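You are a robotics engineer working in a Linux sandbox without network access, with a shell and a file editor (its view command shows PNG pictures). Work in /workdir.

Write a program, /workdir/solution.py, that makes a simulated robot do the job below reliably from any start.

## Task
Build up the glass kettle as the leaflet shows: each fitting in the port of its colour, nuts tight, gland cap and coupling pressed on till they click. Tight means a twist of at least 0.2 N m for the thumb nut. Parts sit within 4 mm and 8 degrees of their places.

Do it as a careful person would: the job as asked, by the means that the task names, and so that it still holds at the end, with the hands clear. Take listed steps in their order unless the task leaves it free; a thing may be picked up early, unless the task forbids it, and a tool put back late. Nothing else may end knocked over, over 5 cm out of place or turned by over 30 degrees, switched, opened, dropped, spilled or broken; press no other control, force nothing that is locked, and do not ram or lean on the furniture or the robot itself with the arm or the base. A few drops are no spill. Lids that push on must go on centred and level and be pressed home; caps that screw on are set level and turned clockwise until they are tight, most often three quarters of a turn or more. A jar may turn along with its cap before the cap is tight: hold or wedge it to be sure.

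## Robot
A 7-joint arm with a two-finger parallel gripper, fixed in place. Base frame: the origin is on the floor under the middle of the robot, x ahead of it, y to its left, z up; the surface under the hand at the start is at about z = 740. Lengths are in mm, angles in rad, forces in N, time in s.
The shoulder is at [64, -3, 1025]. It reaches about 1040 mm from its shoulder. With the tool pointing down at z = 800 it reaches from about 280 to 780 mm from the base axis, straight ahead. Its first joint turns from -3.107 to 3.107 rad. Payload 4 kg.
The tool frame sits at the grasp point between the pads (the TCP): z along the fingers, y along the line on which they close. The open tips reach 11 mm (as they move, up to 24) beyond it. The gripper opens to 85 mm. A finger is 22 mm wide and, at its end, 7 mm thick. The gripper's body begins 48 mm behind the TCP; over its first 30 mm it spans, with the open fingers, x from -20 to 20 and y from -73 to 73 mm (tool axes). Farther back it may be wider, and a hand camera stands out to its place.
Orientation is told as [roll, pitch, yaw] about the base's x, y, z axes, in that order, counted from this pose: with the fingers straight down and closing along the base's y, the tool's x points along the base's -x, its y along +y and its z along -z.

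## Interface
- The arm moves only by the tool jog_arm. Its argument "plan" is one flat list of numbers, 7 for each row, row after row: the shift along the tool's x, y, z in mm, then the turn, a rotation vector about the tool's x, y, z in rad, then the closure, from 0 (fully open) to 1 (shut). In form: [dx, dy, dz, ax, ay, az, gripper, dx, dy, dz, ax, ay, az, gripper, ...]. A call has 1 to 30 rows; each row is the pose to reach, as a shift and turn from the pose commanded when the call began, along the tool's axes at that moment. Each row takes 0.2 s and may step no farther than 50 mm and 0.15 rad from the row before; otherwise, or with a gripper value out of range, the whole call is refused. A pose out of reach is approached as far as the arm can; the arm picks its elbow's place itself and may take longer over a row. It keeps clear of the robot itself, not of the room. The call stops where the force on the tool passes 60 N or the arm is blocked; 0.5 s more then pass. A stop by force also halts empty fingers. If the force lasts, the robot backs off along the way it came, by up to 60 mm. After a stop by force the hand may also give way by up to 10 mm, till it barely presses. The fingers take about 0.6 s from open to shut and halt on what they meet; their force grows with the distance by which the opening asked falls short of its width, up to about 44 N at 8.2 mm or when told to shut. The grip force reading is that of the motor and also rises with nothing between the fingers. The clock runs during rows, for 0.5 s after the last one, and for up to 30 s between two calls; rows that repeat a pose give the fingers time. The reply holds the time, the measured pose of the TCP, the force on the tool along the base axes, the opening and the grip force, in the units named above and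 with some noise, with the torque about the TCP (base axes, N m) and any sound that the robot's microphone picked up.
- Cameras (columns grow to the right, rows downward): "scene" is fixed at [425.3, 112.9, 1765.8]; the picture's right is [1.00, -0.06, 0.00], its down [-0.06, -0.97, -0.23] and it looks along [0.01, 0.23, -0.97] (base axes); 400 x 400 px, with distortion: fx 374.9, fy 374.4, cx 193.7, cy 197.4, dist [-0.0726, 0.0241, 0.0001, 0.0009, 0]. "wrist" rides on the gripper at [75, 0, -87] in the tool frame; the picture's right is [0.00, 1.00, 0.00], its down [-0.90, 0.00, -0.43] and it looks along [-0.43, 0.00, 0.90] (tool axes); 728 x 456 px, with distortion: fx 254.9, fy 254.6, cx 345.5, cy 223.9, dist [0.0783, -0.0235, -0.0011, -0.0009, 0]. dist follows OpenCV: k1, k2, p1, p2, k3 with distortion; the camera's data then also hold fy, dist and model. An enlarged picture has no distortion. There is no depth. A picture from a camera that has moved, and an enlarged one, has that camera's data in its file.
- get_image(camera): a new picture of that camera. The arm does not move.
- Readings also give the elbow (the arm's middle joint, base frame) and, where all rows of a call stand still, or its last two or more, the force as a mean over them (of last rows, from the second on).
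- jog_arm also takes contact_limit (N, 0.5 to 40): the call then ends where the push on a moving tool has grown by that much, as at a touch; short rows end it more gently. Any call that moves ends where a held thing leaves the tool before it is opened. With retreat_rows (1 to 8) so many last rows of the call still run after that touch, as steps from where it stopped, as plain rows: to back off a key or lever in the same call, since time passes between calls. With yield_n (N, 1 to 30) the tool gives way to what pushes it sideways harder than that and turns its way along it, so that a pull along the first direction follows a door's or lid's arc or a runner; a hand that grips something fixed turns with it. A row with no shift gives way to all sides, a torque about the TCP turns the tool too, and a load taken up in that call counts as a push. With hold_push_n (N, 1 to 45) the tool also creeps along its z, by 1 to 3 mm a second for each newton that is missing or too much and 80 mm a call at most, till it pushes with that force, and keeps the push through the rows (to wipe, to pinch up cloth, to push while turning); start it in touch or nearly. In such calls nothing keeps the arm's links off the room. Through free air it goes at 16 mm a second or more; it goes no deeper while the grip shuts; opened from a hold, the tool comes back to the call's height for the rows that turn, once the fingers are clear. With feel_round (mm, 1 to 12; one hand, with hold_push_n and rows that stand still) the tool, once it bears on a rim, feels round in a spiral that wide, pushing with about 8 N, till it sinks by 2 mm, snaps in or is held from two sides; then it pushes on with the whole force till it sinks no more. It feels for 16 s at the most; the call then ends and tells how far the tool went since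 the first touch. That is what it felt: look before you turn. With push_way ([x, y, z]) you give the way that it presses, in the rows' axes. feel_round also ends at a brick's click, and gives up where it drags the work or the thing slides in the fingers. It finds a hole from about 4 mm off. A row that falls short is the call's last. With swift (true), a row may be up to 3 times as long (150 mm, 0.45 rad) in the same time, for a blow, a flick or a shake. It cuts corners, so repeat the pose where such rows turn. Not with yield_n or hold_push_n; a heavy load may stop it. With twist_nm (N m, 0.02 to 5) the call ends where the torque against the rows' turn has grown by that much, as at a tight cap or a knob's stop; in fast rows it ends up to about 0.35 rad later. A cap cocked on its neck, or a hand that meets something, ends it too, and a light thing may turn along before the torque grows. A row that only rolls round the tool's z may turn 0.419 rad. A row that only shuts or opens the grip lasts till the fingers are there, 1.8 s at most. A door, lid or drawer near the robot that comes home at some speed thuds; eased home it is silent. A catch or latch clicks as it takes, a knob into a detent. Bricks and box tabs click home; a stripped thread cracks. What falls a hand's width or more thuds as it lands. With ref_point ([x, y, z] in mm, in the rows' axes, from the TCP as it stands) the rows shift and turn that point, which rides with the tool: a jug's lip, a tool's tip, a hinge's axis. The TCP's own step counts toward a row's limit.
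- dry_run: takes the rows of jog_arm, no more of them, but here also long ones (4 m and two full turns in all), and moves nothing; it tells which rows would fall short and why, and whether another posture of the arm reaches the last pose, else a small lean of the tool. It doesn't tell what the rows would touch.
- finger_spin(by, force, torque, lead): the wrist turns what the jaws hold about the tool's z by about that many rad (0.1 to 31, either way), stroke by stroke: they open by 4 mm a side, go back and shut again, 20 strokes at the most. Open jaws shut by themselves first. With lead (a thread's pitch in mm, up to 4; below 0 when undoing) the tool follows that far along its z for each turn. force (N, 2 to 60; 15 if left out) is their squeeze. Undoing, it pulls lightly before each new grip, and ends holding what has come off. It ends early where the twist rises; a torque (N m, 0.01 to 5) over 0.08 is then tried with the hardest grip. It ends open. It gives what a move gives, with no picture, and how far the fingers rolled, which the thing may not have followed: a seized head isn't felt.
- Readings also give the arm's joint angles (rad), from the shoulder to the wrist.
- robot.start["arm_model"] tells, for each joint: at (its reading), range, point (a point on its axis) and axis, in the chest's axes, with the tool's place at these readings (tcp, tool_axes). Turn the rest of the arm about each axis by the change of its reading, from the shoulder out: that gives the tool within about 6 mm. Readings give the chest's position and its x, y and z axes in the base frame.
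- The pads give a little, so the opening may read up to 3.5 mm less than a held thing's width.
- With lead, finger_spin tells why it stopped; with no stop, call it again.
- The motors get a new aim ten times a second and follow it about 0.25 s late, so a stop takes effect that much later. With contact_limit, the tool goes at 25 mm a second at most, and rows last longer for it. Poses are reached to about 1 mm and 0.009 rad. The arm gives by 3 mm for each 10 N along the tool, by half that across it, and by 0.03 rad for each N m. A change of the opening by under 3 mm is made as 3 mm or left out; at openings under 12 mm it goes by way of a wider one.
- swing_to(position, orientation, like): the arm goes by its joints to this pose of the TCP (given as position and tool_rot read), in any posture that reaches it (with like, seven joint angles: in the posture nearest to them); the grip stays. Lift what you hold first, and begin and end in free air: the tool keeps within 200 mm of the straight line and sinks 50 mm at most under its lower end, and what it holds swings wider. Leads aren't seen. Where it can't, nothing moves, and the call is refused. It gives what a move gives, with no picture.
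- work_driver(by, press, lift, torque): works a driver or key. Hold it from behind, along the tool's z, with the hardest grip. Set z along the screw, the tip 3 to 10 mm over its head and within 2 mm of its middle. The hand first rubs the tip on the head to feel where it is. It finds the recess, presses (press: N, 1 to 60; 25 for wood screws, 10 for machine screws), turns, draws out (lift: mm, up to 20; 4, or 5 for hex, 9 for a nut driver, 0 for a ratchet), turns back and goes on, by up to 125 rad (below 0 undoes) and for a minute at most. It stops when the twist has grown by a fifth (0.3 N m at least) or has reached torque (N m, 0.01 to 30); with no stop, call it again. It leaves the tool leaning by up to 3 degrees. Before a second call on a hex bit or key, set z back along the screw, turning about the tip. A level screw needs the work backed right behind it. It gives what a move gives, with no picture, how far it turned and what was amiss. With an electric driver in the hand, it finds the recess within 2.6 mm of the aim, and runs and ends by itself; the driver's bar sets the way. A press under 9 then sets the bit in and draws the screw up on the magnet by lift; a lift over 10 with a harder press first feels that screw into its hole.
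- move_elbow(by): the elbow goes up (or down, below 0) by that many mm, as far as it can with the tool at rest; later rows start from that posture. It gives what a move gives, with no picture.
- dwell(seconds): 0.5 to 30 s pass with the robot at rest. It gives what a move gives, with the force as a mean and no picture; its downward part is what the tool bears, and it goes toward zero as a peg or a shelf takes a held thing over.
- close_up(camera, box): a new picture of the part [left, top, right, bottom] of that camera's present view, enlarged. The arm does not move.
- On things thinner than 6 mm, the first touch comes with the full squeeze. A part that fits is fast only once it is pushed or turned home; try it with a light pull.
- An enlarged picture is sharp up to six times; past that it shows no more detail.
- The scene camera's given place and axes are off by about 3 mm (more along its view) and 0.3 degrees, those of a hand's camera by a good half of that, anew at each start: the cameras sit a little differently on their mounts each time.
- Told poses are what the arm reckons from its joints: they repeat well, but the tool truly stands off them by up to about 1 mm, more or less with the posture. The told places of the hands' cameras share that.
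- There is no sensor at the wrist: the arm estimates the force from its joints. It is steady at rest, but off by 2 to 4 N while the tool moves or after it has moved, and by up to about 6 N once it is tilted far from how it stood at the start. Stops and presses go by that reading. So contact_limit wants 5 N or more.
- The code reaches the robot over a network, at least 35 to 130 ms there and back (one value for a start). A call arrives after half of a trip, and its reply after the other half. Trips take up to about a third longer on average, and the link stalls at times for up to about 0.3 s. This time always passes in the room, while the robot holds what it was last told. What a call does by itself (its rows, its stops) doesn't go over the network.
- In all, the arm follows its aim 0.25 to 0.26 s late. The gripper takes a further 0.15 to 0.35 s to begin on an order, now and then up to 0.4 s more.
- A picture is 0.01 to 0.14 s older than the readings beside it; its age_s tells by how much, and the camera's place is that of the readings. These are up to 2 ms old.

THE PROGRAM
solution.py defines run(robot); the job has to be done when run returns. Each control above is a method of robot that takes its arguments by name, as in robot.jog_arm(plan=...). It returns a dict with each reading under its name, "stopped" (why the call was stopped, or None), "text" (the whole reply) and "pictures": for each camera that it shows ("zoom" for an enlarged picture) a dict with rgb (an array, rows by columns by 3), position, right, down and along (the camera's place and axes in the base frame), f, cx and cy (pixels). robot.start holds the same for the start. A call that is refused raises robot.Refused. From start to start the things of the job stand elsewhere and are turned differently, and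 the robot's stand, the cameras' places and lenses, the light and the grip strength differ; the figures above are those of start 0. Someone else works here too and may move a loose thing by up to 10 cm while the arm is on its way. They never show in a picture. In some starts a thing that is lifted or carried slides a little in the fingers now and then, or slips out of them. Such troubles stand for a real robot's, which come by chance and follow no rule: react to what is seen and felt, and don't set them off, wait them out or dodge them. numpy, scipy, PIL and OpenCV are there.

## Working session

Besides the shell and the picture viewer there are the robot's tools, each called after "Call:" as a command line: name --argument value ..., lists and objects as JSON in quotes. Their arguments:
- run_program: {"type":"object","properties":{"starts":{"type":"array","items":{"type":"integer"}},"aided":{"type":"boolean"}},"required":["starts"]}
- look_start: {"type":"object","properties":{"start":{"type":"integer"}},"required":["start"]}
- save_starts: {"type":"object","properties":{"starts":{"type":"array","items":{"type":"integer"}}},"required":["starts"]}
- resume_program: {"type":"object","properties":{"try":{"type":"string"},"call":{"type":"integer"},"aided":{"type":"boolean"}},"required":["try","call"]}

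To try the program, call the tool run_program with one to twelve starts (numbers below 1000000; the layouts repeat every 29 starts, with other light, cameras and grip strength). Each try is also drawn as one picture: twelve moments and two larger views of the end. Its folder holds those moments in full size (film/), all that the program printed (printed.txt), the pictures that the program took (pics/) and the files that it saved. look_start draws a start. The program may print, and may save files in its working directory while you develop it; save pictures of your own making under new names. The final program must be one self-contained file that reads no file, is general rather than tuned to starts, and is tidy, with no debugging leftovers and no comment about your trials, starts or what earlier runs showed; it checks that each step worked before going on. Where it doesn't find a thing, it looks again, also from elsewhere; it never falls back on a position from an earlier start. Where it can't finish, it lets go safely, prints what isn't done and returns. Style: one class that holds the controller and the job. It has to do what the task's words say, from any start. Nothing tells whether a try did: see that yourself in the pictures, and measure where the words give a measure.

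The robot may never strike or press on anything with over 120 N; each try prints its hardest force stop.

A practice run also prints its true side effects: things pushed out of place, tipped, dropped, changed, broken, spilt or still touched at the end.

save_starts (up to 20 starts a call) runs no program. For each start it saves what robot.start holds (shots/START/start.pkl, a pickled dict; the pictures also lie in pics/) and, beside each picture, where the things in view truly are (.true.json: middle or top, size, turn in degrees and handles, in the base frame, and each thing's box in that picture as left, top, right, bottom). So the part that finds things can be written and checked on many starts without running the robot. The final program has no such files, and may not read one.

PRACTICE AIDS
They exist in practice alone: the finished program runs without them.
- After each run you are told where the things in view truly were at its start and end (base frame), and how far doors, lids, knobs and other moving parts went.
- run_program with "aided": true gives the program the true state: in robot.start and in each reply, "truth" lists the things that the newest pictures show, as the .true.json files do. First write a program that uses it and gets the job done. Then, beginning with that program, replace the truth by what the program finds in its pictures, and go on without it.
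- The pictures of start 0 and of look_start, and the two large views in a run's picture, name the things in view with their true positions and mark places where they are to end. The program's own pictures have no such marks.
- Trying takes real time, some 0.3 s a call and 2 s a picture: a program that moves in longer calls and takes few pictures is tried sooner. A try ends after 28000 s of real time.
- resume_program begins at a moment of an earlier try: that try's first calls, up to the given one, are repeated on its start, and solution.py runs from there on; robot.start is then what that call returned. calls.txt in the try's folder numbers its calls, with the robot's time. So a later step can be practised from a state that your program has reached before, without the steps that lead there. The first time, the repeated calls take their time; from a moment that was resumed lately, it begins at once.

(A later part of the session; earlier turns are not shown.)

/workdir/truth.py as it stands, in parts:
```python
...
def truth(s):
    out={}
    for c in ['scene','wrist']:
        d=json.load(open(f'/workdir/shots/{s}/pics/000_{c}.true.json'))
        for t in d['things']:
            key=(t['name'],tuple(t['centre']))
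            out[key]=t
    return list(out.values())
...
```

```bash
cd /workdir; cat dev/g_look.py dev/h_job.py dev/devhooks.py dev/xlib.py dev/x3.py dev/x4.py dev/dbg.py dev/show.py
```

```text
    # ------------------------------------------------------------ finding and measuring

    def find_kettle(self):
        """Finds the kettle and learns from it how the hand's camera sits on its mount."""
        pictures = self.robot.start["pictures"]
        views = [make_view(pictures["wrist"], self.gains, self.mount, OPEN)]
        for aside in (-0.9, 0.9, 0.0):
            scene = pictures["scene"]
            for centre in find_flange(views + [make_view(scene, balance_of([scene]))])[:2]:
                if self.calibrate(centre):
                    return
            self.travel((self.base + 400 * heading(aside) + (TABLE_Z + 380) * UP, tool_down(aside + np.pi)))
            pictures = self.robot.get_image(camera="scene")["pictures"]
            views.append(make_view(self.robot.get_image(camera="wrist")["pictures"]["wrist"], self.gains, self.mount, OPEN))
        raise RuntimeError("the kettle isn't to be found")

    def calibrate(self, centre):
        outward = azimuth(centre - self.base)
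        over = self.easiest([(centre + 300 * UP, tool_down(outward + np.pi))])
        if not over:
            return False
        self.travel(over)
        views = [self.picture(centre + 100 * UP, 115)]
        pose = (centre, turn(UP * (outward - np.pi / 2)))
        pose = fit("kettle", pose, views, [10, 10, 0.5, 0.001, 0.001, 0.001], search=20, reach=3)[0]
        pose, support = max((fit("kettle", rolled(pose, angle), views, [1, 1, 0.5, 0.001, 0.001, 0.1], reach=4)
                             for angle in np.radians(np.arange(-54, 60, 6))), key=lambda result: result[1])
        if support < 0.4:
            return False
        pose, views = (np.r_[pose[0][:2], TABLE_Z], pose[1]), []
        for roll in (0.0, -2.0, 2.0):
            over = (pose[0] + 270 * UP, tool_down(outward + np.pi + roll))
            self.travel(over)
            views.append(self.picture(pose[0] + 100 * UP, 105))
            self.rise(-90, settle=1)
            views.append(self.picture(pose[0] + 100 * UP, 95))
            self.rise(90)
        for reach in (5.0, 1.5):
            pose, support = fit("kettle", pose, views, [5, 5, 0.02, 0.003, 0.003, 0.03], reach=reach, mount=self.mount,
                                about=np.zeros(3))
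        self.fitted["kettle"] = pose
        return support > 0.4

    def survey(self):
        """Looks over the whole bench for the loose parts and for what else stands there."""
        kettle, close, wide = self.fitted["kettle"], [], []
        for row, y in enumerate((-220, -50, 120)):
            for x in (-300, -100, 100, 300)[::(-1) ** row]:
                target = placed(kettle, [0.85 * x, 0.8 * y, 0])
                close += self.look_from(placed(kettle, [x, y, 440]), target, 205)
                wide.append(self.picture(target, 2000))
        self.loose = {}
        self.identify([name for name in JOB if name not in self.fitted], close,
                      grid_round(placed(kettle, [0, -10, 0]), kettle[1], 420, 300, 2.5))
        grid = grid_round(kettle[0], kettle[1], 650, 450, 3.0)
        self.scenery = points_of(height_map(close + wide, grid, self.parts()), grid)

    def identify(self, names, views, grid):
        """Notes where the views show these loose parts."""
        shapes = [shape for shape in MARKS if shape in map(shape_of, names)]
        marks = find_marks(views, grid, shapes, np.arange(6.0, 140.0, 6.0))
        for shape in shapes:
            found = sightings(shape, marks[shape], views, self.fitted["kettle"], self.parts())
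            for name, (score, support, pose) in zip((name for name in names if shape_of(name) == shape), found):
                if score + support > 0.6:
                    self.loose[name] = pose

    def measure(self, name, pose, views, slack=4.0, tilt=0.05, roll=0.05):
        """The pose of a part that stands about here, and the share of its edges that the views bear out."""
        shape, others = shape_of(name), self.parts(name)
        if self.held:
            others.append((shape_of(self.held["name"]), compose(self.tool, self.held["pose"])))
        others = [other for other in others if np.linalg.norm(other[1][0] - pose[0]) < 250]
        spread = [slack, slack, slack, tilt, tilt, roll]
        pose = fit(shape, pose, views, spread, search=1.5 * slack, reach=3, finest=1.0, others=others, axes=pose[1])[0]
        return fit(shape, pose, views, spread, reach=1.0, finest=0.5, others=others, axes=pose[1])

    def measure_held(self, view):
        """Notes how the part lies in the fingers; returns the share of its edges that the view bears out."""
        shape, pose = shape_of(self.held["name"]), compose(self.tool, self.held["pose"])
        about = placed(inverse(self.held["pose"]), UP * (finger_reach(self.width) - 8))
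        for search, reach, finest in ((3.0, 2.0, 0.8), (0.0, 0.8, 0.4)):
            pose, support = fit(shape, pose, [view], [1.0, 1.0, 1.0, 0.001, 0.002, 0.02], search, reach, finest,
                                about=about, axes=self.tool[1])
        self.held["pose"] = compose(inverse(self.tool), pose)
        return support

    # ------------------------------------------------------------ planning a grip

    def seats(self, name):
        """The poses in which a part is fitted: one for the plate, and any turn for the others."""
        host, place, _ = JOB[name]
        pose = self.fitted[host]
        seat = (placed(pose, place), pose[1])
        return [rolled(seat, angle) for angle in np.arange(1 if name == "plate" else 24) * np.pi / 12]

    def hindrance(self, tool, width, points):
        """The drawback of having the open hand at a pose, for want of room, and the opening to have there."""
        for opening, drawback in ((width + 22, 0.0), (width + 14, 0.1), (width + 8, 0.4)):
            boxes = hand_boxes(opening)
            gap = gap_between(boxes, (points - tool[0]) @ tool[1])
            body = gap_between(boxes[8:], (points - tool[0]) @ tool[1])
            if gap > 2 and body > 6 or opening == width + 8:
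                break
        boxes = hand_boxes(width)
        if gap < 0.5 or body < 4 or height_of(tool, boxes) < 1.5 or height_of(tool, boxes[8:]) < 8:
            return np.inf, opening
        return drawback + 0.3 / gap + 3 / body, opening

    def plan(self, name, pose, goals, fitting):
        """The best grip that takes a part from a pose to one of the goals, or None."""
        shape, points = shape_of(name), self.obstacles(name)
        grips = [grip for grip in grips_of(shape) if not (fitting and grip["lean"] > (1.6 if shape in SLIM else 0))]
        start = np.arctan2(pose[1][2, 1], pose[1][2, 0]) if abs(pose[1][2, 2]) < 0.95 else 0.0
        choices = [(grip, roll, compose(rolled(pose, roll), grip["tool"]))
                   for grip in grips for roll in start + np.arange(24) * np.pi / 12]
        choices = [choice for choice in choices if choice[2][1][2, 2] < -0.3
                   and height_of(choice[2], hand_boxes(choice[0]["width"])) > 1.5]
        if not choices:
            return None
        costs = self.postures([tool for _, _, tool in choices])[1] + self.postures([above(tool, 60) for _, _, tool in choices])[1]
        costs = costs / 2 + [grip["drawback"] + abs(tool[1][2, 1]) for grip, _, tool in choices]
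        best, endings = {"cost": np.inf}, {}
        for k in np.argsort(costs):
            grip, roll, tool = choices[k]
            if costs[k] + min((ending[0] for ending in endings.values()), default=0) % 99 >= best["cost"]:
                break
            key = (id(grip), roll * (shape == "plate"))
            if key in endings and not np.isfinite(endings[key][0]):
                continue
            hindrance, opening = self.hindrance(tool, grip["width"], points)
            if not np.isfinite(hindrance):
                continue
            if key not in endings:
                endings[key] = self.ending(name, grip, [rolled(goal, key[1]) for goal in goals], points, fitting)
            cost = costs[k] + hindrance + endings[key][0]
            if cost < best["cost"]:
                best = {"cost": cost, "on": compose(rolled((np.zeros(3), np.eye(3)), roll), grip["tool"]),
                        "width": grip["width"], "opening": opening, "lean": grip["lean"], **endings[key][1]}
        return best if "on" in best else None

    def ending(self, name, grip, goals, points, fitting):
        """The drawback and the details of the best way to bring a part in this grip to one of the goals."""
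        way = JOB[name][2] if fitting else 0
        tools = [compose(goal, grip["tool"]) for goal in goals]
        costs = (self.postures(tools)[1] + self.postures([above(tool, way + 60) for tool in tools])[1]) / 2
        best = (np.inf, {})
        for short in (0, 4, 8, 12) if way > 20 and grip["lean"] else (0,):
            for k in np.argsort(costs):
                if costs[k] + 0.04 * short >= best[0]:
                    break
                hindrance, opening = self.hindrance(above(tools[k], short), grip["width"], points)
                if costs[k] + 0.04 * short + hindrance < best[0]:
                    best = (costs[k] + 0.04 * short + hindrance, {"end": tools[k], "short": short, "release": opening})
        return best

    # ------------------------------------------------------------ taking and fitting

    def take(self, name, plan):
        """Measures a loose part closely and picks it up."""
        shape, pose = shape_of(name), self.loose[name]
        self.opening = plan["opening"]
        outline = placed(pose, surface_of(shape))
        views = self.two_views(above(compose(pose, plan["on"]), 60), outline, 15)
        upright = pose[1][2, 2] > 0.995
        pose = (pose[0], frame(UP, pose[1][:, 0])) if upright else pose
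        pose, support = self.measure(name, pose, views, tilt=0.0005 if upright else 0.05)
        self.loose[name] = pose
        tool = compose(pose, plan["on"])
        self.move(above(tool, 35))
        self.move(tool, contact_limit=8.0)
        self.set_opening(plan["width"] - 9)
        self.held = {"name": name, "pose": compose(inverse(self.tool), self.loose.pop(name))}
        self.rise(30, step=10)
        return True

    def bring(self, name, plan):
        """Brings the held part over its seat and lines it up; returns the tool's pose for the seat."""
        host, place, way = JOB[name]
        shape = shape_of(name)
        hover = way + 15
        part = compose(above(plan["end"], hover), self.held["pose"])
        points = np.vstack([placed(part, surface_of(shape)), placed(self.fitted[host], place) + [[0, 0, way]]])
        views = self.two_views(above(plan["end"], hover), points, 30)
        self.measure_held(views[-1])
        pose, support = self.measure(host, self.fitted[host], views, slack=2.0, tilt=0.0005, roll=0.002)
        axes = pose[1] if shape == "plate" else frame(pose[1][:, 2], compose(self.tool, self.held["pose"])[1][:, 0])
        return compose((placed(pose, place), axes), inverse(self.held["pose"])), (placed(pose, place), axes)

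    def let_go(self, opening):
        self.set_opening(opening)
        self.held = None
import pickle, time
_LOG = open("log.txt", "w")
np.set_printoptions(suppress=True, linewidth=250, precision=2)
_T0 = time.time()
def log(*a):
    print(*a, file=_LOG, flush=True)
class _Spy:
    def __init__(s, r):
        s.r, s.start, s.Refused, s.n, s.clock = r, r.start, r.Refused, 0, 0
    def __getattr__(s, name):
        def call(**kw):
            s.n += 1
            try:
                r = getattr(s.r, name)(**kw)
            except s.r.Refused as e:
                log("  #%d" % s.n, name, "REFUSED", e); raise
            s.clock = r.get("clock", s.clock)
            if name == "close_up":
                log("  #%d pic" % s.n, kw["box"]); return r
            if name == "get_image": return r
            extra = {k: v for k, v in r.items() if k not in ("clock", "position", "tool_rot", "contact_force", "ft_torque", "width", "grasp_force", "joint angles", "elbow", "chest position", "chest axes", "text", "stopped", "pictures", "truth", "joints allow a turn about the tool's z of", "mean force") and not k.startswith("stopped in")}
            opts = {k: v for k, v in kw.items() if k not in ("plan", "position", "orientation", "like")}
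            log("  #%d t%.0f r%.0f" % (s.n, s.clock, time.time() - _T0), name[:5], len(kw.get("plan", [])) // 7, opts or "", "p", r.get("position"), r.get("tool_rot"), "f", r.get("contact_force"), "tz", r.get("ft_torque")[2], "w", r.get("width"), r.get("grasp_force"), "q3 %.1f" % r["joint angles"][2], (r["stopped"] or "").replace("the force on the tool changed by as much as was asked; the commanded pose now lies on the row's line, as far along as the tool got", "TOUCH"), extra or "")
            return r
        return call
def keep(name, view):
    v = {k: view[k] for k in ("f", "width", "centre", "eye", "axes", "tool") if k in view}
    v["jpg"] = cv2.imencode(".jpg", np.clip(view["rgb"], 0, 255).astype(np.uint8), [cv2.IMWRITE_JPEG_QUALITY, 97, cv2.IMWRITE_JPEG_SAMPLING_FACTOR, cv2.IMWRITE_JPEG_SAMPLING_FACTOR_444])[1]
    pickle.dump(v, open(name + ".pkl", "wb"))
import base64, zlib
def rv(R): return np.degrees(turn_of(R))
def dpose(a, b): return "d %s tilt %.1f" % (b[0] - a[0], np.degrees(angle_between(a[1][:, 2], b[1][:, 2])))
def save(k, tag):
    d = {a: b for a, b in k.__dict__.items() if a != "robot"}; d["lens"] = dict(d["lens"], rgb=np.zeros(d["lens"]["rgb"].shape, np.uint8))
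    d["scenery"] = np.float32(d["scenery"]); pickle.dump((k.robot.n, d), open("state_%03d_%s.pkl" % (k.robot.n, tag.replace(" ", "")), "wb"))
    log("== state", k.robot.n, tag)
def begin(robot):
    robot = _Spy(robot)
    if _STATE is None: return KettleBuilder(robot)
    k = KettleBuilder.__new__(KettleBuilder); robot.n, d = pickle.loads(zlib.decompress(base64.b64decode(_STATE)))
    k.__dict__.update(d); k.robot = robot
    if "position" in robot.start: k.note(robot.start)
    return k
def _wrap(name, after):
    f = getattr(KettleBuilder, name, None)
    if f is None: return
    def g(self, *a, **kw):
        t = time.process_time(); held = self.held and dict(self.held); r = f(self, *a, **kw); after(self, r, held, time.process_time() - t, *a, **kw); return r
    setattr(KettleBuilder, name, g)
def _pic(k, v, held, t, *a, **kw):
    keep("v%03d" % k.robot.n, v); v["n"] = k.robot.n
def _fits(shape, pose, views):
    pickle.dump((shape, pose, [v.get("n") for v in views]), open("fit%03d_%s.pkl" % (views[-1].get("n", 0), shape), "wb"))
def _meas(k, r, held, t, name, pose, views, *a, **kw):
    log("MEASURE", name, dpose(pose, r[0]), "at", r[0][0], "axis", r[0][1][:, 2] * 100, "support %.2f" % r[1], "cpu %.1f" % t); _fits(shape_of(name), r[0], views)
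def _held(k, r, held, t, view, *a, **kw):
    log("HELD", held["name"], dpose(held["pose"], k.held["pose"]), rv(k.held["pose"][1] @ held["pose"][1].T), "support", r); _fits(shape_of(held["name"]), compose(k.tool, k.held["pose"]), [view])
def _plan(k, r, held, t, name, *a, **kw):
    log("PLAN", name, r and {x: (np.round(y[0], 1) if x in ("on", "end") else np.round(y, 2)) for x, y in r.items()}, "cpu %.1f" % t)
_wrap("picture", _pic); _wrap("measure", _meas); _wrap("measure_held", _held); _wrap("plan", _plan)
def step(k,name,deeper=6,limit=6.,press=0):
    plan=k.plan(name,k.loose[name],k.seats(name),True)
    if plan is None: log('NO PLAN',name); return
    k.take(name,plan)
    tool,seat=k.bring(name,plan); way=JOB[name][2]
    k.move(above(tool,way+5),settle=1); k.picture(placed(seat,UP*way),60)
    k.move(above(tool,plan['short']-deeper),contact_limit=limit,step=5)
    log('short',k.tool[0]-tool[0]); k.picture(placed(seat,UP*way),60)
    if press:
        for f in (10.,20.,30.,44.):
            r=k.note(k.robot.jog_arm(plan=[0.,0,0,0,0,0,1-k.opening/85]*5,hold_push_n=f)); log('short',k.tool[0]-tool[0],r['text'][-200:].split('\n')[-1])
    k.let_go(plan['release']); k.fitted[name]=seat
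    out=placed(seat,surface_of(shape_of(name)))
    k.rise(70); K=k.fitted['kettle']
    vs=k.two_views((np.r_[seat[0][:2],max(out[:,2].max(),K[0][2]+200)+60],tool_down(azimuth(K[0]-k.base)+np.pi)),out,20); k.fitted[name]=k.measure(name,seat,vs,tilt=.03 if name in SLIM else .001)[0]
    log('REL',name,placed(inverse(K),k.fitted[name][0])); k.rise(0); save(k,name)
def step(k,name,deeper=6,limit=6.):
    plan=k.plan(name,k.loose[name],k.seats(name),True)
    k.take(name,plan)
    tool,seat=k.bring(name,plan); way=JOB[name][2]
    k.move(above(tool,way+5),settle=1); k.picture(placed(seat,UP*way),70)
    k.move(above(tool,8),contact_limit=limit)
    log('short',k.tool[0]-tool[0])
    k.move(above(tool,plan['short']-deeper),contact_limit=limit,step=1.5)
    log('short',k.tool[0]-tool[0]); k.picture(placed(seat,UP*way),70)
    k.let_go(plan['release']); k.fitted[name]=seat
    out=placed(seat,surface_of(shape_of(name)))
    k.rise(60); vs=k.two_views(above(k.tool,30),out,20); k.fitted[name]=k.measure(name,seat,vs)[0]; k.rise(0); save(k,name)
def run(robot):
    k=begin(robot)
    if _STATE is None:
        k.find_kettle(); log('kettle',k.fitted['kettle'][0],rv(k.fitted['kettle'][1]),k.mount*[1,1,1,1e3,1e3,1e3])
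        k.survey(); k.rise(0); log(k.loose.keys(),len(k.scenery)); save(k,'survey')
    step(k,'ring')
    name='stirrer'; log(k.plan(name,k.loose[name],k.seats(name),True))
    step(k,'stirrer',10)
def run(robot):
    k=begin(robot)
    step(k,'gland'); step(k,'cap',press=1); step(k,'coupling',press=1)
    for n in ('pocket','thermometer','funnel','stopper','condenser','nozzle'): step(k,n)
import sys,glob,pickle,time
sys.path.insert(0,'/workdir')
exec(''.join(open(f).read() for f in sorted(glob.glob('/workdir/dev/[a-e]_*.py'))))
from zm import zm
from truth import truth,bench
def draw(view,items,pts=True):
    im=np.clip(view['rgb'],0,255).astype(np.uint8).copy()
    for shape,pose in items:
        e=edges_of(shape,pose,view)
        if len(e['points'])==0: continue
        px=edge_pixels(e,pose,view)[0]; off,m,sc=nearest_edges(e,pose,view,0.7)
        for u,ok in zip(px,(m>0.3)&(np.abs(off)<0.45+.7*sc)):
            cv2.circle(im,tuple((u*16).astype(int)),12,(0,255,255) if ok else (255,0,255),-1,cv2.LINE_AA,4)
    return im
def load(f): return pickle.load(open(f,'rb'))
np.set_printoptions(suppress=True,linewidth=200,precision=3)
def lv(f):
    v=load(f); v['rgb']=cv2.imdecode(v.pop('jpg'),1).astype(np.float32); v['name']=f.split('/')[-1][:-4]; return v
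def lvs(pat): return [lv(f) for f in sorted(glob.glob('/workdir/'+pat))]
def u8(v): return np.clip(v['rgb'],0,255).astype(np.uint8)
NAMES={'paddle stirrer':'stirrer','seal ring':'ring','head plate':'plate','stirrer gland':'gland','thermometer pocket':'pocket','stem thermometer':'thermometer','dropping funnel':'funnel','funnel stopper':'stopper','coil condenser':'condenser','vacuum nozzle':'nozzle','gland cap':'cap','stirrer coupling':'coupling','thumb nut':'nut','glass kettle':'kettle'}
def crop(v,shape,pose,im=None,size=360,pad=12):
    im=draw(v,[(shape,pose)]) if im is None else im
    F=SHAPES[shape]; r=(np.hypot(F[:,0],F[:,1])+F[:,[2,4]].max(1)).max()
    px,d=project(v,placed(pose,[[0,0,0],[0,0,length_of(shape)]])); h=np.abs(px[0]-px[1]).max()/2+(r+pad)*v['f']/d.min(); c=px.mean(0)
    k=size/2/h; return cv2.warpAffine(im,np.array([[k,0,size/2-k*c[0]],[0,k,size/2-k*c[1]]]),(size,size),flags=cv2.INTER_CUBIC)
def survey_data(s,run='010'):
    K=load(f'/workdir/runs/{run}_start{s}/kettle.pkl'); vs=lvs(f'runs/{run}_start{s}/v*_survey.pkl'); ks=lvs(f'runs/{run}_start{s}/v*_kettle.pkl')
    o,yaw,R,z=bench(s); mount=np.zeros(6)
    for v in ks: remount(v,mount)
    pose,sup=fit('kettle',(np.r_[o,740],turn(UP*np.radians(yaw))),ks[:3],[5,5,.02,.003,.003,.03],reach=5,mount=mount)
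    for v in vs+ks: remount(v,mount)
    return pose,vs,ks
exec(open('/workdir/dev/dbg.py').read())
# show.py RUN [cols] fitfiles-or-view-numbers
run=sys.argv[1]; ims=[]
for a in sys.argv[2:]:
    if a.isdigit(): v=lv(f'/workdir/runs/{run}/v{int(a):03d}.pkl'); im=u8(v); cv2.putText(im,a,(4,18),0,.6,(255,255,0),1); ims.append(im); continue
    for f in sorted(glob.glob(f'/workdir/runs/{run}/fit{a}*.pkl')):
        shape,pose,ns=load(f)
        for n in ns[-1:] if '_' in a else ns:
            im=draw(lv(f'/workdir/runs/{run}/v{n:03d}.pkl'),[(shape,pose)]); cv2.putText(im,f'{n} {shape}',(4,18),0,.6,(255,255,0),1); ims.append(im)
zm(ims,cols=2 if len(ims)<5 else 3,scale=.8 if len(ims)<5 else .6)
```

View /workdir/start0/pics/000_scene.png

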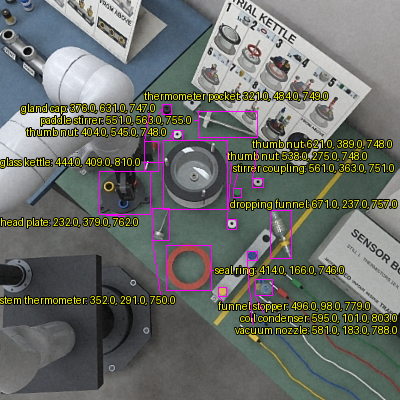

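```bash
cd /workdir; W=230 ./L 018 | head -120; ls runs/018_start0 | head -80
```

```text
PLAN gland {'cost': 0.73,'on': ([ 0. , 0. ,47.5]),'width': 26,'opening': 48,'lean': 0.0,'end': ([443.8,408.8,922.5]),'short': 0,'release': 48} cpu 0.3
  #376 t713 j 2  p [494.1,460.9,1012.3] [-0.007,-0.007,2.133] f [-1.2,1.3,-0.8] tz -0.07 w 48.4 0.0 q3 -0.4  
  #377 t723 swing 0  p [190.9,506.2,1012.2] [0.0,-0.003,-0.668] f [-0.7,0.3,-0.1] tz 0.14 w 48.4 0.0 q3 -0.0  
  #378 t724 j 3  p [190.5,506.0,941.1] [-0.002,-0.003,-0.66] f [-1.0,0.6,0.9] tz 0.07 w 48.4 0.2 q3 0.0  
  #380 t725 j 4  p [234.8,560.5,902.5] [0.002,-0.002,-0.667] f [-0.6,1.9,0.3] tz 0.08 w 48.4 0.0 q3 -0.0  
MEASURE gland d [-0.05  0.28 -0.51] tilt 0.0 at [233.91 561.14 793.82] axis [ -0.02   0.   100.  ] support 0.58 cpu 0.2
  #382 t726 j 1  p [233.6,562.2,876.8] [0.002,-0.002,-0.667] f [-1.4,1.2,0.5] tz -0.11 w 48.4 0.1 q3 -0.0  
  #383 t728 j 1 {'contact_limit': 8.0} p [233.4,560.1,840.4] [0.0,-0.002,-0.667] f [-1.7,-0.2,0.6] tz -0.01 w 48.4 0.1 q3 -0.0  
  #384 t730 j 1  p [233.4,560.2,840.8] [0.002,-0.002,-0.667] f [-1.5,-0.1,0.8] tz -0.01 w 25.6 43.1 q3 -0.0  
  #385 t732 j 4  p [233.1,560.5,871.0] [0.002,-0.002,-0.667] f [-0.9,0.7,0.0] tz 0.09 w 25.6 43.5 q3 0.0  
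  #386 t732 j 1  p [233.7,559.9,905.6] [0.0,-0.004,-0.667] f [-1.0,0.1,-0.5] tz 0.06 w 25.6 43.3 q3 -0.0  
  #387 t735 swing 0  p [374.1,409.3,1048.8] [0.0,-0.004,-1.571] f [-0.7,-0.1,-1.0] tz 0.03 w 25.6 43.2 q3 0.0  
  #388 t736 j 2  p [374.2,408.8,1048.3] [0.0,0.005,-1.571] f [-1.0,0.3,-0.9] tz 0.03 w 25.6 42.7 q3 -0.0  
  #390 t737 j 4  p [443.5,408.4,1008.5] [0.0,0.005,-1.571] f [0.6,0.2,0.6] tz -0.04 w 25.6 42.9 q3 -0.0  
HELD gland d [ 0.76 -0.9  -0.74] tilt 0.1 [-0.01  0.09  0.01] support 0.38052931739054974
MEASURE plate d [-0.42 -0.25 -0.56] tilt 0.0 at [443.47 408.61 851.44] axis [ -0.05  -0.01 100.  ] support 0.67 cpu 0.3
  #392 t739 j 2  p [443.0,407.5,996.5] [0.009,-0.005,-1.571] f [-0.9,0.2,0.8] tz 0.07 w 25.6 43.3 q3 0.0  
  #394 t743 j 17 {'contact_limit': 6.0} p [443.7,408.5,920.9] [-0.002,-0.005,-1.571] f [-1.3,1.1,0.8] tz 0.13 w 25.6 43.4 q3 -0.0 stopped in row 17: TOUCH 
short [0.4  0.77 0.21]
  #396 t744 j 1  p [443.7,408.5,920.8] [-0.002,-0.005,-1.571] f [-1.2,1.0,0.5] tz 0.13 w 48.4 0.0 q3 -0.0  
  #397 t745 j 2  p [443.3,408.0,991.4] [0.0,-0.004,-1.571] f [-0.4,0.2,0.5] tz 0.07 w 48.4 0.1 q3 -0.0  
  #398 t746 j 1  p [443.2,408.0,990.7] [-0.002,-0.005,-1.571] f [-0.5,0.1,0.7] tz 0.06 w 48.4 0.1 q3 -0.0  
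  #399 t749 swing 0  p [494.9,361.0,1040.3] [-0.004,0.002,-2.321] f [-2.4,0.1,-0.2] tz 0.07 w 48.4 0.2 q3 -0.0  
  #400 t750 j 2  p [494.0,360.9,1039.4] [0.004,-0.005,-2.328] f [-0.7,0.4,-0.1] tz 0.03 w 48.4 0.2 q3 0.0  
  #402 t751 j 4  p [443.6,408.8,1000.2] [0.002,0.003,-2.325] f [-1.0,0.1,1.0] tz 0.0 w 48.4 0.1 q3 -0.0  
MEASURE gland d [-0.17 -0.44 -0.75] tilt 0.0 at [443.29 408.17 873.69] axis [ -0.02   0.01 100.  ] support 0.67 cpu 0.2
REL gland [  0.08  -0.9  133.69]
  #404 t752 j 1  p [443.8,408.8,1000.6] [0.002,0.005,-2.325] f [-1.0,0.1,1.0] tz 0.0 w 48.4 0.1 q3 -0.0  
== state 404 gland
PLAN cap None cpu 0.0
NO PLAN cap
PLAN coupling {'cost': 0.83,'on': ([ 0. , 0. ,29.8]),'width': 22,'opening': 44,'lean': 0.0,'end': ([443.4,408.2,958.4]),'short': 0,'release': 44} cpu 1.4
  #405 t755 j 1  p [443.6,408.6,1008.5] [0.002,0.005,-2.325] f [-0.6,1.4,-0.3] tz -0.04 w 44.5 0.0 q3 -0.0  
  #406 t758 swing 0  p [533.5,297.7,1009.4] [-0.003,-0.003,2.735] f [-1.2,0.1,0.9] tz 0.04 w 44.5 0.0 q3 0.0  
  #407 t760 j 5  p [531.7,299.2,868.6] [-0.003,-0.004,2.737] f [-0.9,0.5,-0.3] tz 0.08 w 44.5 0.1 q3 0.0  
  #409 t762 j 4  p [559.9,362.7,828.5] [-0.003,-0.005,2.737] f [-1.5,-0.4,0.3] tz 0.07 w 44.5 0.1 q3 0.0  
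MEASURE coupling d [ 0.14 -0.05 -0.4 ] tilt 0.0 at [560.27 362.75 738.76] axis [  0.01  -0.01 100.  ] support 0.79 cpu 0.1
  #411 t763 j 1  p [560.8,362.5,803.8] [0.002,0.0,2.745] f [-0.3,0.1,1.0] tz -0.01 w 44.5 0.1 q3 0.0  
  #412 t765 j 1 {'contact_limit': 8.0} p [559.8,362.4,768.3] [0.003,0.0,2.736] f [-1.1,0.1,0.7] tz 0.08 w 44.5 0.0 q3 0.0  
  #413 t767 j 1  p [559.9,362.5,768.5] [0.003,0.0,2.736] f [-1.0,0.1,0.5] tz 0.08 w 22.0 43.6 q3 0.0  
  #414 t768 j 4  p [560.0,362.9,798.6] [0.002,0.0,2.736] f [0.1,-0.1,0.9] tz 0.05 w 22.0 43.9 q3 0.0  
  #415 t772 j 13  p [418.4,473.4,1027.9] [0.0,0.002,-2.781] f [-0.5,-0.2,1.1] tz 0.16 w 22.0 43.2 q3 -0.1  
  #417 t773 j 4  p [443.0,407.4,988.4] [0.0,0.002,-2.781] f [-1.9,0.1,0.5] tz -0.02 w 22.0 43.2 q3 -0.2  
HELD coupling d [-2.58  0.07  2.82] tilt 0.0 [-0.01  0.01 -0.02] support 0.5686996656276407
MEASURE stirrer d [0.5  0.6  2.63] tilt 0.0 at [443.76 408.72 766.27] axis [  0.06   0.05 100.  ] support 0.63 cpu 0.1
  #419 t774 j 2  p [446.8,410.4,983.7] [0.002,0.001,-2.789] f [-0.3,0.5,0.9] tz 0.01 w 22.0 43.3 q3 -0.2  
  #421 t776 j 6 {'contact_limit': 6.0} p [445.1,409.4,970.4] [0.0,-0.002,-2.78] f [-2.7,-0.3,3.4] tz -0.03 w 22.0 43.5 q3 -0.2 stopped in row 6: TOUCH 
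short [-1.06  0.05  6.57]
  #423 t778 j 5 {'hold_push_n': 10.0} p [445.1,409.6,969.6] [0.0,0.0,-2.78] f [-4.1,-1.6,9.5] tz -0.03 w 22.0 43.1 q3 -0.2  
short [-1.06  0.25  5.77] chest axes: [[1.0,0.0,0.0002],[0.0,1.0,0.0002],[-0.0002,-0.0002,1.0]]
  #424 t779 j 5 {'hold_push_n': 20.0} p [445.0,410.0,965.6] [-0.003,0.0,-2.778] f [-5.8,-2.9,19.6] tz 0.02 w 22.0 43.1 q3 -0.2  
short [-1.16  0.65  1.77] chest axes: [[1.0,0.0,0.0004],[0.0,1.0,0.0003],[-0.0004,-0.0003,1.0]]
  #425 t781 j 5 {'hold_push_n': 30.0} p [445.1,410.2,964.4] [-0.005,0.003,-2.778] f [-6.9,-4.9,29.1] tz 0.01 w 22.0 43.5 q3 -0.2  
short [-1.06  0.85  0.57] chest axes: [[1.0,0.0,0.0006],[0.0,1.0,0.0005],[-0.0006,-0.0005,1.0]]
  #426 t782 j 5 {'hold_push_n': 44.0} p [447.1,411.0,950.6] [-0.007,0.014,-2.78] f [-6.5,-4.2,33.8] tz 0.06 w 21.6 41.1 q3 -0.2  {'heard': 'snap'}
short [  0.94   1.65 -13.23] heard: snap
  #427 t784 j 1  p [446.8,410.9,950.7] [-0.007,0.014,-2.779] f [-1.4,0.5,0.2] tz 0.05 w 44.5 0.1 q3 -0.2  
  #428 t786 j 2  p [446.7,410.6,997.4] [0.005,0.0,-2.779] f [-0.5,0.6,1.0] tz -0.08 w 44.5 0.1 q3 -0.2  
  #429 t788 j 7  p [393.3,456.4,1053.4] [-0.003,-0.003,-2.326] f [-0.6,0.6,0.2] tz 0.05 w 44.5 0.1 q3 -0.3  
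  #431 t789 j 4  p [443.9,408.9,1013.1] [-0.003,-0.003,-2.326] f [-0.7,0.4,1.1] tz 0.02 w 44.5 0.1 q3 -0.3  
MEASURE coupling d [ 0.29 -0.24 -0.5 ] tilt 0.1 at [444.15 408.55 930.77] axis [  0.2    0.02 100.  ] support 0.62 cpu 0.1
REL coupling [  0.43   0.03 190.77]
  #433 t790 j 1  p [443.9,408.9,1013.2] [-0.003,-0.003,-2.326] f [-0.6,0.5,1.1] tz 0.02 w 44.5 0.0 q3 -0.3  
== state 433 coupling
PLAN pocket {'cost': 2.33,'on': ([ -0.4,-21.2, 88.1]),'width': 24,'opening': 46,'lean': 1.31,'end': ([423.2,362.2,898.1]),'short': 0,'release': 46} cpu 4.0
  #434 t795 j 1  p [443.9,408.9,1013.1] [-0.003,-0.003,-2.326] f [-0.7,0.4,1.1] tz 0.03 w 47.2 0.0 q3 -0.3  
  #435 t798 swing 0  p [269.7,548.4,978.5] [0.0,-0.188,-1.885] f [-0.9,0.0,0.7] tz -0.03 w 47.2 0.0 q3 -0.0  
  #436 t799 j 4  p [269.2,546.7,873.4] [0.0,-0.197,-1.886] f [-0.4,0.4,0.4] tz 0.02 w 47.2 0.1 q3 -0.0  
  #438 t800 j 4  p [336.0,526.0,833.4] [0.0,-0.194,-1.886] f [-1.2,-0.6,-0.5] tz 0.14 w 47.2 0.1 q3 -0.0  
MEASURE pocket d [-2.42  1.19 -1.41] tilt 2.5 at [306.69 445.05 745.01] axis [34.26 93.49  9.3 ] support 0.73 cpu 0.2
  #440 t802 j 1  p [335.7,525.7,809.8] [-0.005,-0.17,-1.916] f [-0.9,1.1,0.2] tz 0.15 w 47.2 0.1 q3 -0.0  
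  #441 t804 j 1 {'contact_limit': 8.0} p [336.7,525.5,773.7] [-0.005,-0.167,-1.925] f [-0.8,0.7,0.9] tz 0.15 w 47.2 0.0 q3 -0.0  
  #442 t806 j 1  p [336.8,525.5,773.9] [-0.005,-0.167,-1.925] f [-0.9,0.7,1.1] tz 0.16 w 23.1 43.1 q3 -0.0  
  #443 t807 j 4  p [336.5,525.6,804.1] [-0.005,-0.165,-1.925] f [-1.0,0.6,0.7] tz -0.09 w 14.4 0.0 q3 -0.0 stopped in row 4: the held thing left the tool; the commanded pose is now the measured one 
  #444 t809 j 8  p [299.9,454.8,1119.4] [-0.005,-0.164,-1.925] f [-0.7,0.5,-0.3] tz 0.13 w 14.4 0.1 q3 -0.1  
  #445 t816 swing 0  p [491.5,380.1,1119.0] [-0.007,1.309,-1.314] f [-0.8,-0.1,0.0] tz -0.32 w 14.4 0.0 q3 -0.1  
  #446 t817 j 4  p [491.0,381.0,1021.3] [0.023,1.309,-1.284] f [-0.5,0.1,0.6] tz -0.05 w 14.4 0.1 q3 -0.0  
  #448 t819 j 4  p [422.8,362.6,981.3] [-0.012,1.31,-1.318] f [0.0,-0.2,0.2] tz -0.13 w 14.4 0.1 q3 -0.1  
HELD pocket d [ 0.72 -0.28  0.2 ] tilt 0.1 [ 0.   -0.02  0.13] support 0.1092379242543545
MEASURE plate d [ 0.08 -0.27  1.45] tilt 0.0 at [443.97 408.6  853.45] axis [ -0.05  -0.04 100.  ] support 0.82 cpu 0.2
  #450 t820 j 2  p [424.1,362.6,971.7] [-0.012,1.31,-1.318] f [0.4,0.3,1.3] tz -0.09 w 14.4 0.1 q3 -0.1  
  #452 t824 j 16 {'contact_limit': 6.0} p [423.3,362.0,894.6] [-0.007,1.312,-1.313] f [0.2,0.2,2.2] tz 0.13 w 14.4 0.1 q3 -0.1  
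short [-0.33 -0.37 -4.38]
  #454 t825 j 1  p [423.1,362.0,892.5] [-0.007,1.312,-1.313] f [-0.4,0.8,0.6] tz -0.03 w 46.4 0.1 q3 -0.1  
  #455 t826 j 2  p [422.1,361.8,963.6] [-0.002,1.309,-1.309] f [0.5,0.1,0.3] tz -0.07 w 46.4 0.1 q3 -0.1  
  #456 t827 j 2  p [423.1,361.5,1033.5] [0.002,1.309,-1.307] f [0.0,-0.3,0.8] tz -0.07 w 46.4 0.1 q3 -0.1  
  #457 t835 swing 0  p [469.0,334.9,1040.0] [0.002,0.004,-2.323] f [0.6,0.0,0.7] tz 0.0 w 46.4 0.0 q3 0.0  
  #458 t836 j 2  p [468.1,334.9,1040.3] [-0.005,-0.002,-2.323] f [-0.6,0.1,0.3] tz 0.0 w 46.4 0.1 q3 0.0  
  #460 t837 j 4  p [417.9,382.5,999.6] [0.007,-0.003,-2.325] f [-1.1,0.9,-0.2] tz 0.04 w 46.4 0.0 q3 -0.0  
MEASURE pocket d [ 7.63 -0.15  7.55] tilt 1.9 at [425.21 382.55 818.98] axis [ 2.96  1.13 99.95] support 0.59 cpu 0.1
REL pocket [  5.35 -31.85  79.  ]
  #462 t838 j 1  p [418.0,382.4,999.5] [0.007,-0.003,-2.325] f [-1.1,0.8,-0.2] tz 0.03 w 46.4 0.0 q3 -0.0  
== state 462 pocket
PLAN thermometer {'cost': 1.61,'on': ([10.3,17.7,91.9]),'width': 34,'opening': 56,'lean': 1.31,'end': ([428.7,363.3,923.1]),'short': 0,'release': 56} cpu 13.9
  #463 t853 j 1  p [418.0,382.4,999.5] [0.007,-0.003,-2.325] f [-1.1,0.9,-0.1] tz 0.05 w 56.4 0.1 q3 -0.0  
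  #464 t856 swing 0  p [276.7,276.7,876.5] [-0.26,0.103,-2.01] f [-0.9,0.8,0.5] tz 0.05 w 56.4 0.0 q3 -0.0  
  #465 t857 j 2  p [276.7,276.9,876.5] [-0.26,0.103,-2.01] f [-0.8,0.8,0.6] tz 0.05 w 56.4 0.1 q3 -0.0  
  #467 t859 j 4  p [341.6,247.5,836.5] [-0.262,0.103,-2.01] f [-1.4,0.4,0.3] tz -0.01 w 56.4 0.1 q3 -0.0  
MEASURE thermometer d [-0.06 -0.6  -5.16] tilt 3.1 at [367.87 331.63 738.03] axis [-35.27 -91.35  20.28] support 0.45 cpu 0.2
  #469 t860 j 1  p [341.0,250.6,810.7] [-0.257,0.049,-2.009] f [-0.7,0.0,0.5] tz 0.0 w 56.4 0.1 q3 0.0  
  #470 t862 j 1 {'contact_limit': 8.0} p [341.6,248.8,776.2] [-0.257,0.049,-2.009] f [-1.5,-0.2,0.4] tz -0.01 w 56.4 0.0 q3 -0.0  
  #471 t864 j 1  p [341.7,248.8,776.5] [-0.257,0.049,-2.009] f [-1.3,0.2,0.2] tz 0.0 w 34.1 42.9 q3 -0.0  
  #472 t865 j 4  p [342.1,248.7,806.0] [-0.257,0.049,-2.009] f [-0.6,-0.1,-1.3] tz -0.16 w 34.1 43.1 q3 -0.0  
  #473 t867 j 7  p [342.0,249.2,1087.0] [-0.257,0.049,-2.009] f [-0.7,0.1,-0.4] tz 0.09 w 33.5 42.1 q3 0.1  
  #474 t875 swing 0  p [499.2,365.0,1086.5] [0.099,-1.297,1.494] f [-0.1,-0.5,-0.2] tz -0.11 w 33.5 42.8 q3 -0.0  
  #475 t876 j 2  p [498.0,364.4,1049.6] [0.124,-1.295,1.471] f [0.1,-0.5,0.9] tz -0.08 w 33.5 42.5 q3 -0.0  
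  #477 t877 j 4  p [428.3,363.5,1010.1] [0.101,-1.295,1.496] f [0.3,0.1,-0.8] tz -0.1 w 33.5 42.9 q3 -0.1  
HELD thermometer d [-0.6  -0.28 -0.91] tilt 0.5 [ 0.   -0.04 -0.49] support 0.6535855843709653
MEASURE pocket d [1.39 1.43 3.04] tilt 0.0 at [426.6  383.98 822.02] axis [ 2.96  1.13 99.95] support 0.14 cpu 0.1
  #479 t878 j 2  p [431.8,365.0,1002.8] [0.159,-1.295,1.442] f [-0.4,-1.7,0.7] tz -0.17 w 33.5 42.5 q3 -0.1  
  #481 t881 j 17 {'contact_limit': 6.0} p [430.6,365.3,970.7] [0.149,-1.299,1.452] f [0.3,0.1,0.9] tz -0.01 w 33.5 42.5 q3 -0.1 stopped in row 9: TOUCH 
short [ 0.01  0.14 44.64]
  #483 t882 j 1  p [430.6,365.3,970.7] [0.149,-1.299,1.452] f [0.4,0.1,0.7] tz 0.0 w 56.4 0.1 q3 -0.1  
  #484 t883 j 2  p [430.7,364.9,1041.0] [0.147,-1.295,1.454] f [0.1,0.8,0.5] tz -0.13 w 56.4 0.1 q3 -0.1  
  #485 t884 j 1  p [430.8,365.0,1040.5] [0.149,-1.298,1.452] f [0.1,0.3,0.5] tz -0.17 w 56.4 0.1 q3 -0.1  
  #486 t889 swing 0  p [376.3,432.0,1040.4] [0.002,0.0,-2.326] f [-0.7,0.2,0.0] tz 0.04 w 56.4 0.0 q3 -0.0  
  #487 t890 j 2  p [376.2,432.0,1040.1] [0.002,0.0,-2.326] f [-0.8,0.2,0.0] tz 0.04 w 56.4 0.0 q3 -0.0  
  #489 t892 j 4  p [426.7,384.2,998.9] [-0.004,0.0,-2.318] f [-0.7,-0.1,0.4] tz 0.02 w 56.4 0.1 q3 -0.0  
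MEASURE thermometer d [ 3.19 -1.47  4.34] tilt 0.8 at [430.14 382.65 838.35] axis [ 2.61  2.41 99.94] support 0.18 cpu 0.1
REL thermometer [  8.78 -28.28  98.38]
calls.txt
film
film.png
fit381_gland.pkl
fit391_gland.pkl
fit391_plate.pkl
fit403_gland.pkl
fit410_coupling.pkl
fit418_coupling.pkl
fit418_stirrer.pkl
fit432_coupling.pkl
fit439_pocket.pkl
fit449_plate.pkl
fit449_pocket.pkl
fit461_pocket.pkl
fit468_thermometer.pkl
fit478_pocket.pkl
fit478_thermometer.pkl
fit490_thermometer.pkl
fit497_funnel.pkl
fit507_funnel.pkl
fit507_plate.pkl
fit519_funnel.pkl
fit526_stopper.pkl
fit536_funnel.pkl
fit536_stopper.pkl
fit548_stopper.pkl
fit555_condenser.pkl
fit568_condenser.pkl
fit568_plate.pkl
fit580_condenser.pkl
fit587_nozzle.pkl
fit597_condenser.pkl
fit597_nozzle.pkl
fit609_nozzle.pkl
log.txt
pics
printed.txt
solution.py
state_404_gland.pkl
state_433_coupling.pkl
state_462_pocket.pkl
state_491_thermometer.pkl
state_520_funnel.pkl
state_549_stopper.pkl
state_581_condenser.pkl
state_610_nozzle.pkl
v379.pkl
v381.pkl
v389.pkl
v391.pkl
v393.pkl
v395.pkl
v401.pkl
v403.pkl
v408.pkl
v410.pkl
v416.pkl
v418.pkl
v420.pkl
v422.pkl
v430.pkl
v432.pkl
v437.pkl
v439.pkl
v447.pkl
v449.pkl
v451.pkl
v453.pkl
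v459.pkl
v461.pkl
v466.pkl
v468.pkl
v476.pkl
v478.pkl
v480.pkl
v482.pkl
v488.pkl
v490.pkl
v495.pkl
```

```bash
cd /workdir; cat truth.py zm.py; python3 -c "
from truth import truth
t=truth(0)
import json
for x in (t if isinstance(t,list) else t.items()): print(str(x)[:400])
"; ls runs; ls runs/006_start0 | head -80
```

```text
import json,pickle,numpy as np
def truth(s):
    out={}
    for c in ['scene','wrist']:
        d=json.load(open(f'/workdir/shots/{s}/pics/000_{c}.true.json'))
        for t in d['things']:
            key=(t['name'],tuple(t['centre']))
            out[key]=t
    return list(out.values())
def bench(s):
    T=truth(s); g={t['name']:t for t in T}
    yaw=g['funnel stopper']['yaw']
    a=np.radians(yaw);R=np.array([[np.cos(a),-np.sin(a)],[np.sin(a),np.cos(a)]])
    o=np.mean([np.array(g[n]['centre'][:2])-R@p for n,p in [('funnel stopper',[256,-183]),('vacuum nozzle',[256,-63]),('stirrer gland',[-256,-41])]],0)
    return o,yaw,R,g['funnel stopper']['centre'][2]-39
import sys,pickle,numpy as np,cv2
def zm(files,out='/workdir/pics/m.png',cols=2,scale=1.0):
    ims=[]
    for f in files:
        z=pickle.load(open(f,'rb')) if isinstance(f,str) else dict(rgb=f)
        im=np.ascontiguousarray(z['rgb'][...,::-1])
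        if scale!=1: im=cv2.resize(im,None,fx=scale,fy=scale,interpolation=cv2.INTER_AREA if scale<1 else cv2.INTER_CUBIC)
        if isinstance(f,str): cv2.putText(im,f.split('/')[-1][:-4],(4,14),0,.5,(0,255,255),1)
        ims.append(im)
    w=max(i.shape[1] for i in ims);h=max(i.shape[0] for i in ims);rows=(len(ims)+cols-1)//cols
    W=np.zeros((h*rows,w*min(cols,len(ims)),3),np.uint8)
    for k,im in enumerate(ims): W[(k//cols)*h:(k//cols)*h+im.shape[0],(k%cols)*w:(k%cols)*w+im.shape[1]]=im
    cv2.imwrite(out,W)
if __name__=='__main__': zm(sys.argv[4:],sys.argv[1],int(sys.argv[2]),float(sys.argv[3]))
{'name': 'paddle stirrer', 'centre': [551.0, 563.0, 755.0], 'size': [51.0, 51.0, 180.0], 'yaw': 75.0, 'tilt': 96, 'foot_top_z': [709.0, 800.0], 'box': [432, 247, 495, 316]}
{'name': 'seal ring', 'centre': [414.0, 166.0, 746.0], 'size': [120.0, 120.0, 12.0], 'yaw': -135.0, 'tilt': 0, 'foot_top_z': [740.0, 752.0], 'box': [200, 181, 275, 248]}
{'name': 'head plate', 'centre': [232.0, 379.0, 762.0], 'size': [147.0, 144.0, 44.0], 'yaw': 129.0, 'tilt': 0, 'foot_top_z': [740.0, 784.0], 'box': [328, 43, 433, 161]}
{'name': 'stirrer gland', 'centre': [234.0, 561.0, 817.0], 'size': [26.0, 26.0, 46.0], 'yaw': -45.0, 'tilt': 0, 'foot_top_z': [794.0, 840.0], 'box': [521, 80, 557, 109]}
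{'name': 'thermometer pocket', 'centre': [321.0, 484.0, 749.0], 'size': [24.0, 24.0, 84.0], 'yaw': 158.0, 'tilt': 84, 'foot_top_z': [730.0, 768.0], 'box': [407, 149, 464, 180]}
{'name': 'stem thermometer', 'centre': [352.0, 291.0, 750.0], 'size': [34.0, 34.0, 90.0], 'yaw': -25.0, 'tilt': 79, 'foot_top_z': [720.0, 780.0], 'box': [279, 163, 336, 191]}
{'name': 'dropping funnel', 'centre': [671.0, 237.0, 757.0], 'size': [34.0, 34.0, 129.0], 'yaw': -165.0, 'tilt': 87, 'foot_top_z': [737.0, 777.0], 'box': [263, 319, 324, 339]}
{'name': 'funnel stopper', 'centre': [496.0, 98.0, 779.0], 'size': [22.0, 22.0, 30.0], 'yaw': -45.0, 'tilt': 0, 'foot_top_z': [764.0, 794.0], 'box': [188, 262, 207, 278]}
{'name': 'coil condenser', 'centre': [595.0, 101.0, 803.0], 'size': [32.0, 39.0, 126.0], 'yaw': -172.0, 'tilt': 0, 'foot_top_z': [740.0, 866.0]}
{'name': 'vacuum nozzle', 'centre': [581.0, 183.0, 788.0], 'size': [22.0, 22.0, 49.0], 'yaw': -45.0, 'tilt': 0, 'foot_top_z': [764.0, 813.0], 'box': [249, 301, 264, 321]}
{'name': 'gland cap', 'centre': [376.0, 631.0, 747.0], 'size': [26.0, 26.0, 14.0], 'yaw': -59.0, 'tilt': 0, 'foot_top_z': [740.0, 754.0], 'box': [509, 186, 532, 204]}
{'name': 'stirrer coupling', 'centre': [561.0, 363.0, 751.0], 'size': [22.0, 22.0, 22.0], 'yaw': -20.0, 'tilt': 0, 'foot_top_z': [740.0, 762.0]}
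{'name': 'thumb nut', 'centre': [538.0, 275.0, 748.0], 'size': [26.0, 26.0, 17.0], 'yaw': 6.0, 'tilt': 0, 'foot_top_z': [740.0, 757.0], 'box': [300, 270, 315, 284]}
{'name': 'thumb nut', 'centre': [621.0, 389.0, 748.0], 'size': [26.0, 26.0, 17.0], 'yaw': -8.0, 'tilt': 0, 'foot_top_z': [740.0, 757.0], 'box': [359, 303, 372, 317]}
{'name': 'thumb nut', 'centre': [404.0, 545.0, 748.0], 'size': [26.0, 26.0, 17.0], 'yaw': 23.0, 'tilt': 0, 'foot_top_z': [740.0, 757.0], 'box': [454, 204, 473, 220]}
{'name': 'glass kettle', 'centre': [444.0, 409.0, 810.0], 'size': [166.0, 166.0, 140.0], 'yaw': -45.0, 'tilt': 0, 'foot_top_z': [740.0, 880.0], 'box': [330, 186, 446, 312]}
003_start0
004_start0
005_start0
006_start0
007_start0
007_start1
007_start2
008_start0
009_start0
010_start0
010_start13
010_start17
010_start19
010_start2
010_start21
010_start22
010_start27
010_start3
010_start4
010_start8
010_start9
011_start0
012_start0
013_start0
014_start0
015_start0
016_start0
017_start0
018_start0
calls.txt
film
film.png
log.txt
pics
printed.txt
solution.py
z001_kettle.pkl
z002_bush.pkl
z003_kettle_side.pkl
z004_plate.pkl
z005_plate_side.pkl
z006_stirrer.pkl
z007_paddle.pkl
z008_pocket.pkl
z009_thermo.pkl
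z010_funnel.pkl
z011_cond_side.pkl
z012_cond_top.pkl
z013_nozzle_side.pkl
z014_stopper_side.pkl
z015_nut_side.pkl
z016_gland_side.pkl
z017_cap_side.pkl
z018_gland_top.pkl
z019_cap_top.pkl
z020_nut_top.pkl
z021_leaflet.pkl
z022_leaf.pkl
z023_leaf.pkl
z024_leaf.pkl
z025_leaf.pkl
z026_leaf.pkl
z027_leaf.pkl
```

```bash
cd /workdir; python3 zm.py pics/m.png 2 1.0 runs/006_start0/z021_leaflet.pkl runs/006_start0/z008_pocket.pkl runs/006_start0/z009_thermo.pkl runs/006_start0/z017_cap_side.pkl; python3 dev/show.py 018_start0 439_ 468_ 418_ 420 && cp pics/m.png pics/m2.png; python3 zm.py pics/m.png 2 1.0 runs/006_start0/z021_leaflet.pkl runs/006_start0/z008_pocket.pkl runs/006_start0/z009_thermo.pkl runs/006_start0/z017_cap_side.pkl
```

```text
(no output)
```

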